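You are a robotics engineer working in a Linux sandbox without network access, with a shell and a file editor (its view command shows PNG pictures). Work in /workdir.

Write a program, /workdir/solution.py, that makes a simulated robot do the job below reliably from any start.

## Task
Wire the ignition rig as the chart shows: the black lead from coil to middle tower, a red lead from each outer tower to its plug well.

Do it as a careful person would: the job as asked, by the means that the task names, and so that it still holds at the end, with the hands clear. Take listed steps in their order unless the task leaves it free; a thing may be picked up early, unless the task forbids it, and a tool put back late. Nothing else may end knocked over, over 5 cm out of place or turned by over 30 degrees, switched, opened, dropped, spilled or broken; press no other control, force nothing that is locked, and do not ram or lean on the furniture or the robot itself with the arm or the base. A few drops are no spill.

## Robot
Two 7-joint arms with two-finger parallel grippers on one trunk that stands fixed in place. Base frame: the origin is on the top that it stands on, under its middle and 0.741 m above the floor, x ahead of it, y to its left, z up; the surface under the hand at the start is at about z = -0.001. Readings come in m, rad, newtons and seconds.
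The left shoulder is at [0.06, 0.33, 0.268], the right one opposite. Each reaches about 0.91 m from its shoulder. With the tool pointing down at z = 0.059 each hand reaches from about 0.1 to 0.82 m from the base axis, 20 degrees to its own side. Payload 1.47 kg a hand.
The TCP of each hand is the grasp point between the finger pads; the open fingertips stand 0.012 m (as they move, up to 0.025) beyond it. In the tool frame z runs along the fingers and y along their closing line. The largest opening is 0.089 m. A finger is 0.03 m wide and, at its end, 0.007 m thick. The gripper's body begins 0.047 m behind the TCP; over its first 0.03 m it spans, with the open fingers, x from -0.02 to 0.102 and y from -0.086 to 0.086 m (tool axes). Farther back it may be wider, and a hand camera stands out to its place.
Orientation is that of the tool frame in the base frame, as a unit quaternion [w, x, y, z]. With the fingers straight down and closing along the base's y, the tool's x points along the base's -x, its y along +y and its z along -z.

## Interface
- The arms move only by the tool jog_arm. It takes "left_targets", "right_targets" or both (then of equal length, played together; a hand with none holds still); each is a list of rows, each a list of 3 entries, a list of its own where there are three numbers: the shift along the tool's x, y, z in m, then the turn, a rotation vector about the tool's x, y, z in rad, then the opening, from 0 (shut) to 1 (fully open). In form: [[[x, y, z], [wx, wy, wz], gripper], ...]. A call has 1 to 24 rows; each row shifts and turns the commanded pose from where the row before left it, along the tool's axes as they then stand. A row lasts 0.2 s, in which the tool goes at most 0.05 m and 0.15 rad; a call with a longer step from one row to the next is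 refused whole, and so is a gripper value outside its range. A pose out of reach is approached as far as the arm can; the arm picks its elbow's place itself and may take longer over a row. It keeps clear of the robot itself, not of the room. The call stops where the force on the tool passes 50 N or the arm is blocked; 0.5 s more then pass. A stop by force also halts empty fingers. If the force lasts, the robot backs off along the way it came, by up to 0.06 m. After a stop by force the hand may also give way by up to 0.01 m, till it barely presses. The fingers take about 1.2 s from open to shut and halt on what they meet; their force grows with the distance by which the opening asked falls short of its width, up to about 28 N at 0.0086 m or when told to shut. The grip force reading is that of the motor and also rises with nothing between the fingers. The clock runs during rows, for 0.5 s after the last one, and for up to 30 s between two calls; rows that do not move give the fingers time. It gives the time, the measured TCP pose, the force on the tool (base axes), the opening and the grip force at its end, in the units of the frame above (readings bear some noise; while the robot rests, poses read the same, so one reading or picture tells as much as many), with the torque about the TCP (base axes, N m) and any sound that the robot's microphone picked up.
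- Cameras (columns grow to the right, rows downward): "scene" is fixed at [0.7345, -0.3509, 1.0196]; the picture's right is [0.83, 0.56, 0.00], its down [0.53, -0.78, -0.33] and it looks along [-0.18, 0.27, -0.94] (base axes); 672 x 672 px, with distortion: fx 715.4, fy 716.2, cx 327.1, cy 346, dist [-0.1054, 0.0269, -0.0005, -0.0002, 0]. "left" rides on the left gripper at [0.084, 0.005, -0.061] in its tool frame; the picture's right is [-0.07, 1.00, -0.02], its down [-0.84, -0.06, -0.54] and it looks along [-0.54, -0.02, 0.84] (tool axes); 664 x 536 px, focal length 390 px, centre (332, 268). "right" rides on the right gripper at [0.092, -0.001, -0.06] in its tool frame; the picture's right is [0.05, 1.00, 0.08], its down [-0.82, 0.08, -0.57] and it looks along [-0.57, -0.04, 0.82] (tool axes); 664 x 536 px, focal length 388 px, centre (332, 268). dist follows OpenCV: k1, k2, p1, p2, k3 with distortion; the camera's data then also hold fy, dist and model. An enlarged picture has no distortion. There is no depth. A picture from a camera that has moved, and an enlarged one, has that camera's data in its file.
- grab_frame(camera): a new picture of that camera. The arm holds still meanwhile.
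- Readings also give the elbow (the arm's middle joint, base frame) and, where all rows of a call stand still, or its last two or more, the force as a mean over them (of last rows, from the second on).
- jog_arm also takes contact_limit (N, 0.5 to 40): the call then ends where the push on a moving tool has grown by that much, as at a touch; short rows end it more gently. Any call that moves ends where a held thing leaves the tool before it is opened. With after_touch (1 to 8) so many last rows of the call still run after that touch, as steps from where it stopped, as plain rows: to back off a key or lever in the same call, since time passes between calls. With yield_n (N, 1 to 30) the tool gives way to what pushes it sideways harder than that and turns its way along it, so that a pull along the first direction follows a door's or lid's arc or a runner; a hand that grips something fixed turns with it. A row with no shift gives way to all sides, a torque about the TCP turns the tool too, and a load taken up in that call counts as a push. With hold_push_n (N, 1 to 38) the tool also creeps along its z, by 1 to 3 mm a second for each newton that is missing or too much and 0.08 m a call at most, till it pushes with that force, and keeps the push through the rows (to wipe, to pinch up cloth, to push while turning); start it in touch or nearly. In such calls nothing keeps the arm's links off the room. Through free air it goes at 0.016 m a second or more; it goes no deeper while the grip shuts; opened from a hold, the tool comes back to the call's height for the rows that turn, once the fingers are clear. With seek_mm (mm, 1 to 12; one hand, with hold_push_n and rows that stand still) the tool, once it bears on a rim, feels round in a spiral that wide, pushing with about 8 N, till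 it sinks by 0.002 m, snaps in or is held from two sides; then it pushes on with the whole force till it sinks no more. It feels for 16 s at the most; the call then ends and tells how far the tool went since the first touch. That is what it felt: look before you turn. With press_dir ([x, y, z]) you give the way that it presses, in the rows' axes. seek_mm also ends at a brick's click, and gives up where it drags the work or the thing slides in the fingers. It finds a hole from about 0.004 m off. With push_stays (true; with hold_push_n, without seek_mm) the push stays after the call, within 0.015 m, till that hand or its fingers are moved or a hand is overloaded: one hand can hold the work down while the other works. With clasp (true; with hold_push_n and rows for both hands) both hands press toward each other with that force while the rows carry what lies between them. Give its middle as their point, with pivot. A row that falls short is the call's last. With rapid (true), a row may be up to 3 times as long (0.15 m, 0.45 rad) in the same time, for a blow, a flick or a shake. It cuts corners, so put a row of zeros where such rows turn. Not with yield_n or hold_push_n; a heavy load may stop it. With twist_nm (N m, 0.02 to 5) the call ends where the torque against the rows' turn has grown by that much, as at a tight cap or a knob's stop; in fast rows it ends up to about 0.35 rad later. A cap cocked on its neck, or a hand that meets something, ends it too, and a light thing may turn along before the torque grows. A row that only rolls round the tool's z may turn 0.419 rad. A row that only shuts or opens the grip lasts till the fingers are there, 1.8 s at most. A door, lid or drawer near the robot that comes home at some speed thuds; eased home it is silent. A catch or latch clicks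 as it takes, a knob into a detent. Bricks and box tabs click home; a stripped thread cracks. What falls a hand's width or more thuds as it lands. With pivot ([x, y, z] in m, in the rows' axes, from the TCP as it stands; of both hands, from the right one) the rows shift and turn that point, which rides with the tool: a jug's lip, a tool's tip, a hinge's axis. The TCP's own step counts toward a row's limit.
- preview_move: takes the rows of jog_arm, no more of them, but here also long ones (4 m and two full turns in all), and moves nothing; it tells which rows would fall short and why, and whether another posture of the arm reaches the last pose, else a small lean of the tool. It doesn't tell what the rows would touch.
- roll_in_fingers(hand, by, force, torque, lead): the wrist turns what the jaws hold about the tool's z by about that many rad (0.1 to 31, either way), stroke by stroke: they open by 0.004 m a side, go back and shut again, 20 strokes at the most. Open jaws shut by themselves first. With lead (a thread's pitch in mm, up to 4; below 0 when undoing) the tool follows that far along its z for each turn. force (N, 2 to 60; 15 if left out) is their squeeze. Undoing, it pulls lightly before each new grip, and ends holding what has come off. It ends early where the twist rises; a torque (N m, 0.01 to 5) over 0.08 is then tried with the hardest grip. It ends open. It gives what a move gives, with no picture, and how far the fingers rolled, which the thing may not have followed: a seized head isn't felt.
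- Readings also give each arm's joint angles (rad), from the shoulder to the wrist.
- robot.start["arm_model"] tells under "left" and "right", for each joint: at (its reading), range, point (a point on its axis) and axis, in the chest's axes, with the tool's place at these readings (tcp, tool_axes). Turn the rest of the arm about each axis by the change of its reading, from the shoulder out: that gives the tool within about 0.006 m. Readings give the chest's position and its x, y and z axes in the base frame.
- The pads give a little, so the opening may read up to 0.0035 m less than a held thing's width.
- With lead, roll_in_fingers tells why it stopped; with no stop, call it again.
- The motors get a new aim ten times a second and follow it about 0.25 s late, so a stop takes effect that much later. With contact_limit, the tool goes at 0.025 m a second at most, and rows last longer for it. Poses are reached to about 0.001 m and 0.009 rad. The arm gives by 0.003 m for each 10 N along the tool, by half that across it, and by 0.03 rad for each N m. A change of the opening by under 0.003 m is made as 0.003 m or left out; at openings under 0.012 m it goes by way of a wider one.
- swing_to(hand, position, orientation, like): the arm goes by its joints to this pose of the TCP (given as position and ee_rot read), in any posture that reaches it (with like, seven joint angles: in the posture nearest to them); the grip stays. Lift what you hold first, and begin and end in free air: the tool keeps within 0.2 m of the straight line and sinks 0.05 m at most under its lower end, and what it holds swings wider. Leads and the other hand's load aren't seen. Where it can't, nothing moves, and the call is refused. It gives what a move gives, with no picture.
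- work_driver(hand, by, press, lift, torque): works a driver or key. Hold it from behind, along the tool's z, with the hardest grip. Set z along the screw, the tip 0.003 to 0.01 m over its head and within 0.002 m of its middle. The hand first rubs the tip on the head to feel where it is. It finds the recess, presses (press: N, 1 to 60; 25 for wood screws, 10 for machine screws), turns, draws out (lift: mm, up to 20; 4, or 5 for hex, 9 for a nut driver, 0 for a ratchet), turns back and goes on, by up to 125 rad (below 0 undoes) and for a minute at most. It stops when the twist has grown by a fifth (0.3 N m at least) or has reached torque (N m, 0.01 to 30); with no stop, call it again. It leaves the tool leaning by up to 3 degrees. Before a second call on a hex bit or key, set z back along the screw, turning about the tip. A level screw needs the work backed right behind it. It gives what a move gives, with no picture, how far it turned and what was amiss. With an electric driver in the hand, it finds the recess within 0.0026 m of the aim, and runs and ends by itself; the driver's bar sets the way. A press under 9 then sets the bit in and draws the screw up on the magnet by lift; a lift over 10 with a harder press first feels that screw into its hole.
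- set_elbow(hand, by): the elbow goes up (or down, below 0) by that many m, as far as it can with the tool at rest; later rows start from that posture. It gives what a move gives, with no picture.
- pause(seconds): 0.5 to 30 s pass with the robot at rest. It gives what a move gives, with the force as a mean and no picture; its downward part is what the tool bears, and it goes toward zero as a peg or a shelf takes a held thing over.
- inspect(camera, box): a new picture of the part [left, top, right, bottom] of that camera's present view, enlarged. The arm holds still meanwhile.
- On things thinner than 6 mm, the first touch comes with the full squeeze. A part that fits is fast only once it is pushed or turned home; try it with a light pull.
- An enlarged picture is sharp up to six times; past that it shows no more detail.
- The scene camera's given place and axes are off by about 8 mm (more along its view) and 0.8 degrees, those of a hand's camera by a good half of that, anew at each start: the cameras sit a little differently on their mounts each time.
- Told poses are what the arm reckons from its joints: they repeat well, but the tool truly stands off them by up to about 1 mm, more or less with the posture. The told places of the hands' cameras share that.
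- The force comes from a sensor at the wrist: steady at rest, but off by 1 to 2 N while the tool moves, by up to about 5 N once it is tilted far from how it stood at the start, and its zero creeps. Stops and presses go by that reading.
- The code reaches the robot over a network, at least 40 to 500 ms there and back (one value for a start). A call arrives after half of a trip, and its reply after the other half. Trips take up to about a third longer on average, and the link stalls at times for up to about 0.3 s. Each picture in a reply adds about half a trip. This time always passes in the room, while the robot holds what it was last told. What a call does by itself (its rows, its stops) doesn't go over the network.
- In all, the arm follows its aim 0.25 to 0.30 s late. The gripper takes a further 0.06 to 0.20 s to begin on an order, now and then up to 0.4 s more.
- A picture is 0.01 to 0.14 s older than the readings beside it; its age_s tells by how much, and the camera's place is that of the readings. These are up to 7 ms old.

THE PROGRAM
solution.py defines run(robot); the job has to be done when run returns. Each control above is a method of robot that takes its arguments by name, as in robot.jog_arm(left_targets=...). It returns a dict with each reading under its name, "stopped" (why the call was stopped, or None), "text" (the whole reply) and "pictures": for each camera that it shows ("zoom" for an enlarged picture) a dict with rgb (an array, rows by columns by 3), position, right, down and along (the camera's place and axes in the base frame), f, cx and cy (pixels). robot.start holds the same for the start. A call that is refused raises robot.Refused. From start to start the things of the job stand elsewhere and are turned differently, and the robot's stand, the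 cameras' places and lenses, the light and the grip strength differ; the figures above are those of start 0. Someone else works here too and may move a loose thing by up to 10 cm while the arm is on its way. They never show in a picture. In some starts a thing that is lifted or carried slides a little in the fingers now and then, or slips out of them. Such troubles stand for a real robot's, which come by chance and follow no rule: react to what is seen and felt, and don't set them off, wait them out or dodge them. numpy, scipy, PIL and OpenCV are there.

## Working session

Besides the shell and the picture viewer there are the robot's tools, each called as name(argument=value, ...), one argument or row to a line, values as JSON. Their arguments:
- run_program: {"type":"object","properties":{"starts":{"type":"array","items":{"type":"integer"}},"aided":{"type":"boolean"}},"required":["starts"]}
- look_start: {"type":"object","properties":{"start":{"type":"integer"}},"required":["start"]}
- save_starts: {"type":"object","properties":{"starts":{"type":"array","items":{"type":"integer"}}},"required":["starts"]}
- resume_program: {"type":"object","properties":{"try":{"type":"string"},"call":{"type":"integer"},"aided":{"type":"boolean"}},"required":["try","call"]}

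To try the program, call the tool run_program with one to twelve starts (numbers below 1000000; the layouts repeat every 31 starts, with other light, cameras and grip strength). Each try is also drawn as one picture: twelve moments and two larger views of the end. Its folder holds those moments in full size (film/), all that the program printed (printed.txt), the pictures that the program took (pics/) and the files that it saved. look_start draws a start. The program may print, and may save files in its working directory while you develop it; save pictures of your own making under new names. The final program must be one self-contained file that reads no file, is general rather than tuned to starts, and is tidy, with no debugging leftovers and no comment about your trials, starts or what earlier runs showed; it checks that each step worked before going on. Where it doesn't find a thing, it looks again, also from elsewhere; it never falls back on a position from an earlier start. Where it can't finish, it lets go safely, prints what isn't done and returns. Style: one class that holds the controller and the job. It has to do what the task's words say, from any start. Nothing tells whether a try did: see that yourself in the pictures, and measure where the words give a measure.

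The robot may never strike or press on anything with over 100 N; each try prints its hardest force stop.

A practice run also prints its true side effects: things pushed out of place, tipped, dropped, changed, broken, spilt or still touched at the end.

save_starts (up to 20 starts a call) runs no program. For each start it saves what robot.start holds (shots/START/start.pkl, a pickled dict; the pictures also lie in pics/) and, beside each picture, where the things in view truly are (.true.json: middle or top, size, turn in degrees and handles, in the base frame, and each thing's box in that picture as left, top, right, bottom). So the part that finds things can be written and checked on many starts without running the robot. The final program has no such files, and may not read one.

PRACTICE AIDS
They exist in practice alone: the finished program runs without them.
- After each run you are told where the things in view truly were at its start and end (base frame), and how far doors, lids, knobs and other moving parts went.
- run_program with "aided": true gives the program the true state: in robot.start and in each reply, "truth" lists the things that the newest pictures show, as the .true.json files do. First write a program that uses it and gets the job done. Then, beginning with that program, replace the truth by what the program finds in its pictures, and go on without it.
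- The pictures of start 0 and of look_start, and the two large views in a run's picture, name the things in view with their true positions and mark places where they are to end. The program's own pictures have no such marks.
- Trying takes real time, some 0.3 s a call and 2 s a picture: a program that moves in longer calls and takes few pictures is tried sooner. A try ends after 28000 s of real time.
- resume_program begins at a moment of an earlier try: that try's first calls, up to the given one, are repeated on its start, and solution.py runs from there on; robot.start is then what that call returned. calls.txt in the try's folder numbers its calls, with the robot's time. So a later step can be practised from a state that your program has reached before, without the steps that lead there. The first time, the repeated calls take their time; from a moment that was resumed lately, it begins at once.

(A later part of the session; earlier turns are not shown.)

run_program(
  starts=[11,13,14,7,15,16,18,22,23,25,27,28],
  aided=true,
)

```text
start 11: the program ran to its end; ended at 786 s after 418 calls; force stops 0; side effects: none; picture: runs/018_start11/film.png
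truly, at the start (base frame, m): coil lead middle [0.527, -0.117, 0.006]; black lead boot middle [0.368, -0.135, 0.009], turned 99.0 degrees; black lead boot middle [0.686, -0.099, 0.009], turned -87.0 degrees; red plug lead middle [0.44, -0.1, 0.005]; red lead boot middle [0.201, -0.126, 0.009], turned -90.0 degrees; red lead boot middle [0.678, -0.073, 0.009], turned -95.0 degrees; red plug lead middle [0.606, -0.054, 0.005]; red lead boot middle [0.367, -0.08, 0.009], turned -103.0 degrees; red lead boot middle [0.844, -0.027, 0.009], turned 113.0 degrees; red plug lead middle [0.434, -0.046, 0.005]; red lead boot middle [0.195, -0.073, 0.009], turned -90.0 degrees; red lead boot middle [0.672, -0.019, 0.009], turned -95.0 degrees; red plug lead middle [0.599, 0.0, 0.005]; red lead boot middle [0.361, -0.027, 0.009], turned -103.0 degrees; red lead boot middle [0.838, 0.027, 0.009], turned 113.0 degrees; ignition rig middle [0.538, -0.212, 0.057], turned 6.0 degrees
truly, at the end (base frame, m): coil lead middle [0.673, -0.194, 0.211]; black lead boot middle [0.732, -0.19, 0.119], turned 178.0 degrees; black lead boot middle [0.623, -0.203, 0.125], turned -89.0 degrees; red plug lead middle [0.568, -0.195, 0.222]; red lead boot middle [0.528, -0.213, 0.077], turned -122.0 degrees; red lead boot middle [0.644, -0.176, 0.115], turned 91.0 degrees; red plug lead middle [0.474, -0.223, 0.211]; red lead boot middle [0.601, -0.229, 0.115], turned -26.0 degrees; red lead boot middle [0.35, -0.233, 0.077], turned 154.0 degrees; red plug lead middle [0.528, -0.221, 0.214]; red lead boot middle [0.409, -0.226, 0.077], turned 25.0 degrees; red lead boot middle [0.649, -0.224, 0.115], turned -89.0 degrees; red plug lead middle [0.525, -0.203, 0.224]; red lead boot middle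 [0.468, -0.22, 0.077], turned -107.0 degrees; red lead boot middle [0.596, -0.181, 0.115], turned 68.0 degrees; ignition chart middle [0.483, 0.34, 0.125], turned 6.0 degrees
Wired: coil to middle, D to 2, A to 1, B to 3, C to 4

start 13: the program ran to its end; ended at 667 s after 391 calls; force stops 0; side effects: none; picture: runs/018_start13/film.png
truly, at the start (base frame, m): coil lead middle [0.558, -0.218, 0.005]; black lead boot middle [0.398, -0.215, 0.009], turned 92.0 degrees; black lead boot middle [0.718, -0.219, 0.009], turned -94.0 degrees; red plug lead middle [0.474, -0.189, 0.005]; red lead boot middle [0.233, -0.186, 0.009], turned -97.0 degrees; red lead boot middle [0.713, -0.192, 0.009], turned -102.0 degrees; red plug lead middle [0.644, -0.164, 0.005]; red lead boot middle [0.404, -0.161, 0.009], turned -110.0 degrees; red lead boot middle [0.884, -0.167, 0.009], turned 106.0 degrees; red plug lead middle [0.474, -0.135, 0.005]; red lead boot middle [0.234, -0.132, 0.009], turned -97.0 degrees; red lead boot middle [0.714, -0.138, 0.009], turned -102.0 degrees; red plug lead middle [0.644, -0.11, 0.005]; red lead boot middle [0.404, -0.107, 0.009], turned -110.0 degrees; red lead boot middle [0.884, -0.113, 0.009], turned 106.0 degrees; ignition rig middle [0.557, -0.313, 0.056], turned -1.0 degrees
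truly, at the end (base frame, m): coil lead middle [0.696, -0.315, 0.211]; black lead boot middle [0.752, -0.315, 0.118], turned -169.0 degrees; black lead boot middle [0.642, -0.315, 0.124], turned -110.0 degrees; red plug lead middle [0.59, -0.327, 0.21]; red lead boot middle [0.667, -0.29, 0.114], turned -71.0 degrees; red lead boot middle [0.547, -0.313, 0.076], turned -177.0 degrees; red plug lead middle [0.505, -0.344, 0.194]; red lead boot middle [0.618, -0.338, 0.114], turned -54.0 degrees; red lead boot middle [0.368, -0.311, 0.077], turned -118.0 degrees; red plug lead middle [0.546, -0.342, 0.211]; red lead boot middle [0.427, -0.312, 0.077], turned 28.0 degrees; red lead boot middle [0.666, -0.339, 0.114], turned -111.0 degrees; red plug lead middle [0.608, -0.303, 0.176]; red lead boot middle [0.619, -0.291, 0.114], turned -42.0 degrees; red lead boot middle [0.488, -0.313, 0.076], turned 54.0 degrees
Wired: coil to middle, D to 2, A to 1, B to 3, C to 4

start 14: the program ran to its end; ended at 734 s after 438 calls; force stops 0; side effects: none; picture: runs/018_start14/film.png
truly, at the start (base frame, m): coil lead middle [0.559, -0.178, 0.009]; black lead boot middle [0.399, -0.182, 0.013], turned 94.0 degrees; black lead boot middle [0.719, -0.173, 0.013], turned -92.0 degrees; red plug lead middle [0.473, -0.153, 0.009]; red lead boot middle [0.233, -0.16, 0.013], turned -95.0 degrees; red lead boot middle [0.713, -0.146, 0.013], turned -100.0 degrees; red plug lead middle [0.642, -0.121, 0.009]; red lead boot middle [0.402, -0.128, 0.013], turned -108.0 degrees; red lead boot middle [0.882, -0.114, 0.013], turned 109.0 degrees; red plug lead middle [0.471, -0.099, 0.009]; red lead boot middle [0.231, -0.106, 0.013], turned -95.0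 degrees; red lead boot middle [0.711, -0.092, 0.013], turned -100.0 degrees; red plug lead middle [0.64, -0.067, 0.009]; red lead boot middle [0.401, -0.074, 0.013], turned -108.0 degrees; red lead boot middle [0.88, -0.06, 0.013], turned 109.0 degrees; ignition rig middle [0.561, -0.273, 0.06], turned 2.0 degrees
truly, at the end (base frame, m): coil lead middle [0.701, -0.267, 0.214]; black lead boot middle [0.757, -0.267, 0.123], turned -130.0 degrees; black lead boot middle [0.647, -0.271, 0.129], turned -102.0 degrees; red plug lead middle [0.507, -0.281, 0.213]; red lead boot middle [0.623, -0.296, 0.12], turned -33.0 degrees; red lead boot middle [0.372, -0.278, 0.081], turned 141.0 degrees; red plug lead middle [0.584, -0.296, 0.203]; red lead boot middle [0.67, -0.246, 0.119], turned -69.0 degrees; red lead boot middle [0.552, -0.273, 0.08], turned -151.0 degrees; red plug lead middle [0.544, -0.286, 0.217]; red lead boot middle [0.671, -0.294, 0.119], turned 67.0 degrees; red lead boot middle [0.432, -0.277, 0.081], turned 71.0 degrees; red plug lead middle [0.597, -0.231, 0.189]; red lead boot middle [0.622, -0.248, 0.119], turned -41.0 degrees; red lead boot middle [0.492, -0.275, 0.081], turned 66.0 degrees; ignition chart middle [0.539, 0.286, 0.129], turned 2.0 degrees
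Wired: coil to middle, D to 2, A to 1, B to 3, C to 4

start 7: the program ran to its end; ended at 1037 s after 592 calls; force stops 0; side effects: none; picture: runs/018_start7/film.png
truly, at the start (base frame, m): coil lead middle [0.542, -0.195, 0.004]; black lead boot middle [0.382, -0.189, 0.008], turned 90.0 degrees; black lead boot middle [0.702, -0.201, 0.008], turned -96.0 degrees; red plug lead middle [0.459, -0.165, 0.004]; red lead boot middle [0.219, -0.155, 0.008], turned -99.0 degrees; red lead boot middle [0.698, -0.174, 0.008], turned -104.0 degrees; red plug lead middle [0.629, -0.144, 0.004]; red lead boot middle [0.39, -0.135, 0.008], turned -112.0 degrees; red lead boot middle [0.869, -0.154, 0.008], turned 105.0 degrees; red plug lead middle [0.461, -0.111, 0.004]; red lead boot middle [0.221, -0.101, 0.008], turned -99.0 degrees; red lead boot middle [0.7, -0.12, 0.008], turned -104.0 degrees; red plug lead middle [0.631, -0.09, 0.004]; red lead boot middle [0.392, -0.081, 0.008], turned -112.0 degrees; red lead boot middle [0.871, -0.1, 0.008], turned 105.0 degrees; ignition chart middle [0.558, 0.269, 0.124], turned -4.0 degrees
truly, at the end (base frame, m): coil lead middle [0.675, -0.293, 0.21]; black lead boot middle [0.734, -0.298, 0.118], turned -180.0 degrees; black lead boot middle [0.624, -0.294, 0.124], turned -93.0 degrees; red plug lead middle [0.527, -0.3, 0.212]; red lead boot middle [0.647, -0.319, 0.114], turned 49.0 degrees; red lead boot middle [0.409, -0.286, 0.076], turned -119.0 degrees; red plug lead middle [0.548, -0.302, 0.208]; red lead boot middle [0.529, -0.29, 0.076], turned -70.0 degrees; red lead boot middle [0.649, -0.27, 0.114], turned 57.0 degrees; red plug lead middle [0.482, -0.295, 0.21]; red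 lead boot middle [0.598, -0.317, 0.115], turned -32.0 degrees; red lead boot middle [0.35, -0.283, 0.076], turned 144.0 degrees; red plug lead middle [0.565, -0.26, 0.202]; red lead boot middle [0.601, -0.27, 0.114], turned -29.0 degrees; red lead boot middle [0.47, -0.288, 0.076], turned 66.0 degrees
Wired: coil to middle, D to 2, A to 1, B to 3, C to 4

start 15: the program ran to its end; ended at 724 s after 374 calls; force stops 0; side effects: none; picture: runs/018_start15/film.png
truly, at the start (base frame, m): coil lead middle [0.563, -0.13, 0.01]; black lead boot middle [0.404, -0.148, 0.014], turned 99.0 degrees; black lead boot middle [0.722, -0.111, 0.014], turned -87.0 degrees; red plug lead middle [0.475, -0.113, 0.01]; red lead boot middle [0.237, -0.14, 0.014], turned -89.0 degrees; red lead boot middle [0.714, -0.084, 0.014], turned -92.0 degrees; red plug lead middle [0.641, -0.066, 0.01]; red lead boot middle [0.403, -0.094, 0.014], turned -107.0 degrees; red lead boot middle [0.879, -0.038, 0.014], turned 113.0 degrees; red plug lead middle [0.469, -0.059, 0.01]; red lead boot middle [0.231, -0.087, 0.014], turned -89.0 degrees; red lead boot middle [0.707, -0.031, 0.014], turned -92.0 degrees; red plug lead middle [0.635, -0.012, 0.01]; red lead boot middle [0.396, -0.04, 0.014], turned -107.0 degrees; red lead boot middle [0.873, 0.016, 0.014], turned 113.0 degrees; ignition rig middle [0.574, -0.225, 0.062], turned 7.0 degrees
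truly, at the end (base frame, m): coil lead middle [0.712, -0.207, 0.216]; black lead boot middle [0.768, -0.201, 0.124], turned -133.0 degrees; black lead boot middle [0.659, -0.215, 0.13], turned -91.0 degrees; red plug lead middle [0.638, -0.258, 0.094]; red lead boot middle [0.638, -0.242, 0.121], turned -42.0 degrees; red lead boot middle [0.652, -0.097, 0.015], turned 165.0 degrees; red plug lead middle [0.641, -0.065, 0.01]; red lead boot middle [0.402, -0.091, 0.014], turned -101.0 degrees; red lead boot middle [0.879, -0.038, 0.014], turned 127.0 degrees; red plug lead middle [0.564, -0.232, 0.218]; red lead boot middle [0.445, -0.24, 0.082], turned 39.0 degrees; red lead boot middle [0.685, -0.236, 0.12], turned -96.0 degrees; red plug lead middle [0.635, -0.006, 0.01]; red lead boot middle [0.396, 0.008, 0.007], turned -39.0 degrees; red lead boot middle [0.873, 0.017, 0.014], turned 97.0 degrees; ignition chart middle [0.509, 0.329, 0.13], turned 6.0 degrees
Not done: the red lead from A to 1, the red lead from B to 3, the red lead from C to 4 (too many attempts failed).

start 16: the program ran to its end; ended at 817 s after 470 calls; force stops 0; side effects: none; picture: runs/018_start16/film.png
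truly, at the start (base frame, m): coil lead middle [0.541, -0.186, 0.01]; black lead boot middle [0.382, -0.192, 0.014], turned 94.0 degrees; black lead boot middle [0.701, -0.179, 0.014], turned -91.0 degrees; red plug lead middle [0.456, -0.162, 0.01]; red lead boot middle [0.216, -0.172, 0.014], turned -93.0 degrees; red lead boot middle [0.695, -0.152, 0.014], turned -97.0 degrees; red plug lead middle [0.624, -0.128, 0.01]; red lead boot middle [0.384, -0.138, 0.014], turned -111.0 degrees; red lead boot middle [0.864, -0.118, 0.014], turned 108.0 degrees; red plug lead middle [0.453, -0.108, 0.01]; red lead boot middle [0.213, -0.118, 0.014], turned -93.0 degrees; red lead boot middle [0.693, -0.098, 0.014], turned -97.0 degrees; red plug lead middle [0.622, -0.074, 0.01]; red lead boot middle [0.382, -0.084, 0.014], turned -111.0 degrees; red lead boot middle [0.862, -0.065, 0.014], turned 108.0 degrees; ignition rig middle [0.545, -0.282, 0.061], turned 2.0 degrees
truly, at the end (base frame, m): coil lead middle [0.685, -0.275, 0.216]; black lead boot middle [0.742, -0.273, 0.123], turned -163.0 degrees; black lead boot middle [0.631, -0.279, 0.13], turned -106.0 degrees; red plug lead middle [0.573, -0.316, 0.159]; red lead boot middle [0.654, -0.253, 0.12], turned -71.0 degrees; red lead boot middle [0.536, -0.281, 0.082], turned -157.0 degrees; red plug lead middle [0.533, -0.286, 0.217]; red lead boot middle [0.656, -0.301, 0.119], turned 86.0 degrees; red lead boot middle [0.417, -0.287, 0.081], turned 45.0 degrees; red plug lead middle [0.51, -0.277, 0.186]; red lead boot middle [0.608, -0.304, 0.119], turned 24.0 degrees; red lead boot middle [0.357, -0.289, 0.081], turned 58.0 degrees; red plug lead middle [0.604, -0.254, 0.151]; red lead boot middle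 [0.606, -0.256, 0.12], turned -32.0 degrees; red lead boot middle [0.477, -0.285, 0.082], turned 93.0 degrees; ignition chart middle [0.543, 0.277, 0.13], turned 2.0 degrees
Wired: coil to middle, D to 2, A to 1, B to 3, C to 4

start 18: the program ran to its end; ended at 647 s after 395 calls; force stops 0; side effects: none; picture: runs/018_start18/film.png
truly, at the start (base frame, m): coil lead middle [0.545, -0.122, 0.011]; black lead boot middle [0.386, -0.139, 0.015], turned 98.0 degrees; black lead boot middle [0.704, -0.104, 0.015], turned -87.0 degrees; red plug lead middle [0.458, -0.104, 0.011]; red lead boot middle [0.219, -0.13, 0.015], turned -90.0 degrees; red lead boot middle [0.697, -0.078, 0.015], turned -95.0 degrees; red plug lead middle [0.624, -0.059, 0.011]; red lead boot middle [0.385, -0.084, 0.015], turned -103.0 degrees; red lead boot middle [0.863, -0.033, 0.015], turned 113.0 degrees; red plug lead middle [0.452, -0.05, 0.011]; red lead boot middle [0.214, -0.076, 0.015], turned -90.0 degrees; red lead boot middle [0.691, -0.024, 0.015], turned -95.0 degrees; red plug lead middle [0.618, -0.005, 0.011]; red lead boot middle [0.38, -0.031, 0.015], turned -103.0 degrees; red lead boot middle [0.857, 0.021, 0.015], turned 113.0 degrees; ignition rig middle [0.556, -0.217, 0.062], turned 6.0 degrees
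truly, at the end (base frame, m): coil lead middle [0.693, -0.201, 0.216]; black lead boot middle [0.75, -0.195, 0.124], turned -149.0 degrees; black lead boot middle [0.64, -0.208, 0.13], turned -89.0 degrees; red plug lead middle [0.573, -0.213, 0.221]; red lead boot middle [0.662, -0.181, 0.121], turned -63.0 degrees; red lead boot middle [0.546, -0.218, 0.082], turned -174.0 degrees; red plug lead middle [0.528, -0.234, 0.157]; red lead boot middle [0.62, -0.234, 0.12], turned -33.0 degrees; red lead boot middle [0.368, -0.237, 0.083], turned -38.0 degrees; red plug lead middle [0.549, -0.224, 0.217]; red lead boot middle [0.667, -0.229, 0.12], turned 57.0 degrees; red lead boot middle [0.427, -0.231, 0.082], turned 118.0 degrees; red plug lead middle [0.602, -0.202, 0.192]; red lead boot middle [0.614, -0.187, 0.12], turned -24.0 degrees; red lead boot middle [0.487, -0.224, 0.082], turned 56.0 degrees; ignition chart middle [0.499, 0.337, 0.131], turned 7.0 degrees
Wired: coil to middle, D to 2, A to 1, B to 3, C to 4

start 22: the program ran to its end; ended at 650 s after 407 calls; force stops 0; side effects: none; picture: runs/018_start22/film.png
truly, at the start (base frame, m): coil lead middle [0.548, 0.236, 0.007]; black lead boot middle [0.707, 0.248, 0.011], turned -83.0 degrees; black lead boot middle [0.388, 0.224, 0.011], turned 91.0 degrees; red plug lead middle [0.634, 0.215, 0.006]; red lead boot middle [0.874, 0.233, 0.011], turned 88.0 degrees; red lead boot middle [0.395, 0.198, 0.011], turned 83.0 degrees; red plug lead middle [0.467, 0.176, 0.006]; red lead boot middle [0.706, 0.193, 0.011], turned 75.0 degrees; red lead boot middle [0.227, 0.158, 0.011], turned -69.0 degrees; red plug lead middle [0.638, 0.161, 0.006]; red lead boot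 middle [0.878, 0.179, 0.011], turned 88.0 degrees; red lead boot middle [0.399, 0.144, 0.011], turned 83.0 degrees; red plug lead middle [0.471, 0.122, 0.006]; red lead boot middle [0.71, 0.14, 0.011], turned 75.0 degrees; red lead boot middle [0.231, 0.104, 0.011], turned -69.0 degrees; ignition chart middle [0.562, -0.233, 0.126], turned -175.0 degrees
truly, at the end (base frame, m): coil lead middle [0.405, 0.32, 0.211]; black lead boot middle [0.456, 0.326, 0.126], turned -86.0 degrees; black lead boot middle [0.346, 0.317, 0.12], turned 180.0 degrees; red plug lead middle [0.532, 0.328, 0.209]; red lead boot middle [0.551, 0.332, 0.078], turned 141.0 degrees; red lead boot middle [0.434, 0.3, 0.116], turned -108.0 degrees; red plug lead middle [0.553, 0.325, 0.225]; red lead boot middle [0.611, 0.337, 0.078], turned 86.0 degrees; red lead boot middle [0.481, 0.303, 0.116], turned -111.0 degrees; red plug lead middle [0.56, 0.349, 0.213]; red lead boot middle [0.43, 0.348, 0.116], turned -113.0 degrees; red lead boot middle [0.67, 0.341, 0.078], turned -125.0 degrees; red plug lead middle [0.604, 0.342, 0.213]; red lead boot middle [0.478, 0.351, 0.116], turned 142.0 degrees; red lead boot middle [0.73, 0.346, 0.078], turned 30.0 degrees
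Wired: coil to middle, D to 2, A to 1, B to 3, C to 4

start 23: the program ran to its end; ended at 1545 s after 773 calls; force stops 7, the hardest at 66 N; side effects: ig rig was pushed out of place; picture: runs/018_start23/film.png
truly, at the start (base frame, m): coil lead middle [0.551, 0.127, 0.012]; black lead boot middle [0.709, 0.107, 0.016], turned -94.0 degrees; black lead boot middle [0.392, 0.145, 0.016], turned 80.0 degrees; red plug lead middle [0.632, 0.089, 0.011]; red lead boot middle [0.87, 0.061, 0.016], turned 77.0 degrees; red lead boot middle [0.393, 0.118, 0.016], turned 72.0 degrees; red plug lead middle [0.46, 0.083, 0.011]; red lead boot middle [0.698, 0.054, 0.016], turned 64.0 degrees; red lead boot middle [0.221, 0.111, 0.016], turned -80.0 degrees; red plug lead middle [0.625, 0.036, 0.011]; red lead boot middle [0.864, 0.007, 0.016], turned 77.0 degrees; red lead boot middle [0.387, 0.064, 0.016], turned 72.0 degrees; red plug lead middle [0.453, 0.029, 0.011]; red lead boot middle [0.692, 0.001, 0.016], turned 64.0 degrees; red lead boot middle [0.215, 0.057, 0.016], turned -80.0 degrees; ignition chart middle [0.518, -0.333, 0.131], turned 173.0 degrees
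truly, at the end (base frame, m): coil lead middle [0.188, 0.209, 0.212]; black lead boot middle [0.144, 0.203, 0.122], turned 59.0 degrees; black lead boot middle [0.246, 0.244, 0.129], turned 117.0 degrees; red plug lead middle [0.624, 0.056, 0.011]; red lead boot middle [0.862, 0.064, 0.016], turned 85.0 degrees; red lead boot middle [0.391, 0.001, 0.008], turned -121.0 degrees; red plug lead middle [0.181, 0.147, 0.165]; red lead boot middle [0.259, 0.275, 0.12], turned 174.0 degrees; red lead boot middle [0.079, 0.015, 0.022], turned -50.0 degrees; red plug lead middle [0.626, 0.025, 0.012]; red lead boot middle [0.863, 0.004, 0.015], turned 81.0 degrees; red lead boot middle [0.394, -0.017, 0.008], turned -78.0 degrees; red plug lead middle [0.371, 0.421, 0.027]; red lead boot middle [0.35, 0.423, -0.158], turned -66.0 degrees; red lead boot middle [0.446, 0.323, 0.08], turned -58.0 degrees; ignition rig middle [0.325, 0.275, 0.059], turned -158.0 degrees
Not done: the black lead from coil to middle, the red lead from D to 2, the red lead from A to 1, the red lead from B to 3, the red lead from C to 4 (too many attempts failed).

start 25: the program ran to its end; ended at 647 s after 422 calls; force stops 0; side effects: none; picture: runs/018_start25/film.png
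truly, at the start (base frame, m): coil lead middle [0.566, 0.187, 0.012]; black lead boot middle [0.726, 0.178, 0.016], turned -91.0 degrees; black lead boot middle [0.406, 0.194, 0.016], turned 84.0 degrees; red plug lead middle [0.65, 0.155, 0.012]; red lead boot middle [0.89, 0.143, 0.016], turned 81.0 degrees; red lead boot middle [0.41, 0.167, 0.016], turned 76.0 degrees; red plug lead middle [0.479, 0.137, 0.012]; red lead boot middle [0.718, 0.125, 0.016], turned 68.0 degrees; red lead boot middle [0.239, 0.148, 0.016], turned -76.0 degrees; red plug lead middle [0.647, 0.101, 0.012]; red lead boot middle [0.887, 0.089, 0.016], turned 81.0 degrees; red lead boot middle [0.407, 0.113, 0.016], turned 76.0 degrees; red plug lead middle [0.476, 0.083, 0.012]; red lead boot middle [0.716, 0.071, 0.016], turned 68.0 degrees; red lead boot middle [0.236, 0.094, 0.016], turned -76.0 degrees; ignition rig middle [0.571, 0.282, 0.063], turned 177.0 degrees
truly, at the end (base frame, m): coil lead middle [0.437, 0.287, 0.218]; black lead boot middle [0.376, 0.291, 0.125], turned -26.0 degrees; black lead boot middle [0.487, 0.287, 0.132], turned 118.0 degrees; red plug lead middle [0.664, 0.158, 0.013]; red lead boot middle [0.904, 0.145, 0.015], turned -93.0 degrees; red lead boot middle [0.425, 0.18, 0.015], turned 83.0 degrees; red plug lead middle [0.517, 0.3, 0.101]; red lead boot middle [0.512, 0.309, 0.121], turned 129.0 degrees; red lead boot middle [0.428, 0.15, 0.017], turned -37.0 degrees; red plug lead middle [0.649, 0.102, 0.012]; red lead boot middle [0.889, 0.089, 0.016], turned 79.0 degrees; red lead boot middle [0.411, 0.121, 0.016], turned -96.0 degrees; red plug lead middle [0.582, 0.279, 0.217]; red lead boot middle [0.464, 0.312, 0.121], turned -117.0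 degrees
Not done: the red lead from A to 1, the red lead from B to 3, the red lead from C to 4 (too many attempts failed).

start 27: the program ran to its end; ended at 348 s after 238 calls; force stops 0; side effects: none; picture: runs/018_start27/film.png
truly, at the start (base frame, m): coil lead middle [0.533, -0.159, 0.006]; black lead boot middle [0.374, -0.175, 0.009], turned 98.0 degrees; black lead boot middle [0.692, -0.141, 0.009], turned -87.0 degrees; red plug lead middle [0.446, -0.14, 0.005]; red lead boot middle [0.207, -0.166, 0.009], turned -90.0 degrees; red lead boot middle [0.684, -0.115, 0.009], turned -95.0 degrees; red plug lead middle [0.612, -0.095, 0.005]; red lead boot middle [0.373, -0.121, 0.009], turned -103.0 degrees; red lead boot middle [0.851, -0.069, 0.009], turned 113.0 degrees; red plug lead middle [0.44, -0.087, 0.005]; red lead boot middle [0.201, -0.112, 0.009], turned -90.0 degrees; red lead boot middle [0.679, -0.061, 0.009], turned -95.0 degrees; red plug lead middle [0.606, -0.042, 0.005]; red lead boot middle [0.367, -0.067, 0.009], turned -103.0 degrees; red lead boot middle [0.845, -0.016, 0.009], turned 113.0 degrees; ignition rig middle [0.543, -0.253, 0.057], turned 6.0 degrees
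truly, at the end (base frame, m): coil lead middle [0.532, -0.15, 0.006]; black lead boot middle [0.373, -0.173, 0.009], turned -82.0 degrees; black lead boot middle [0.691, -0.132, 0.009], turned 96.0 degrees; red plug lead middle [0.448, -0.14, 0.005]; red lead boot middle [0.208, -0.165, 0.009], turned 106.0 degrees; red lead boot middle [0.686, -0.113, 0.009], turned -102.0 degrees; red plug lead middle [0.612, -0.095, 0.005]; red lead boot middle [0.373, -0.121, 0.009], turned 107.0 degrees; red lead boot middle [0.851, -0.069, 0.009], turned 118.0 degrees; red plug lead middle [0.44, -0.087, 0.005]; red lead boot middle [0.201, -0.112, 0.009], turned -90.0 degrees; red lead boot middle [0.679, -0.061, 0.009], turned -90.0 degrees; red plug lead middle [0.606, -0.042, 0.005]; red lead boot middle [0.367, -0.067, 0.009], turned 107.0 degrees; red lead boot middle [0.845, -0.016, 0.009], turned 118.0 degrees; ignition chart middle [0.447, 0.307, 0.125], turned 1.0 degrees
Not done: the black lead from coil to middle, the red lead from D to 2, the red lead from A to 1, the red lead from B to 3, the red lead from C to 4 (too many attempts failed).

start 28: the program ran to its end; ended at 708 s after 394 calls; force stops 0; side effects: none; picture: runs/018_start28/film.png
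truly, at the start (base frame, m): coil lead middle [0.548, -0.143, 0.006]; black lead boot middle [0.388, -0.154, 0.01], turned 96.0 degrees; black lead boot middle [0.707, -0.132, 0.01], turned -89.0 degrees; red plug lead middle [0.461, -0.122, 0.006]; red lead boot middle [0.222, -0.138, 0.01], turned -92.0 degrees; red lead boot middle [0.7, -0.105, 0.01], turned -97.0 degrees; red plug lead middle [0.629, -0.083, 0.006]; red lead boot middle [0.389, -0.099, 0.01], turned -105.0 degrees; red lead boot middle [0.868, -0.067, 0.01], turned 111.0 degrees; red plug lead middle [0.457, -0.068, 0.006]; red lead boot middle [0.218, -0.084, 0.01], turned -92.0 degrees; red lead boot middle [0.697, -0.051, 0.01], turned -97.0 degrees; red plug lead middle [0.625, -0.029, 0.006]; red lead boot middle [0.386, -0.046, 0.01], turned -105.0 degrees; red lead boot middle [0.865, -0.013, 0.01], turned 111.0 degrees; ignition rig middle [0.554, -0.238, 0.057], turned 4.0 degrees
truly, at the end (base frame, m): coil lead middle [0.694, -0.227, 0.211]; black lead boot middle [0.749, -0.225, 0.119], turned -112.0 degrees; black lead boot middle [0.639, -0.233, 0.125], turned -97.0 degrees; red plug lead middle [0.549, -0.237, 0.209]; red lead boot middle [0.665, -0.255, 0.115], turned 61.0 degrees; red lead boot middle [0.425, -0.247, 0.077], turned 25.0 degrees; red plug lead middle [0.582, -0.254, 0.213]; red lead boot middle [0.544, -0.239, 0.078], turned -106.0 degrees; red lead boot middle [0.662, -0.207, 0.115], turned 92.0 degrees; red plug lead middle [0.527, -0.251, 0.161]; red lead boot middle [0.617, -0.258, 0.115], turned -35.0 degrees; red lead boot middle [0.366, -0.251, 0.078], turned 56.0 degrees; red plug lead middle [0.588, -0.209, 0.197]; red lead boot middle [0.614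, -0.211, 0.116], turned -23.0 degrees; red lead boot middle [0.485, -0.243, 0.077], turned 50.0 degrees; ignition chart middle [0.494, 0.324, 0.126], turned 4.0 degrees
Wired: coil to middle, D to 2, A to 1, B to 3, C to 4
```

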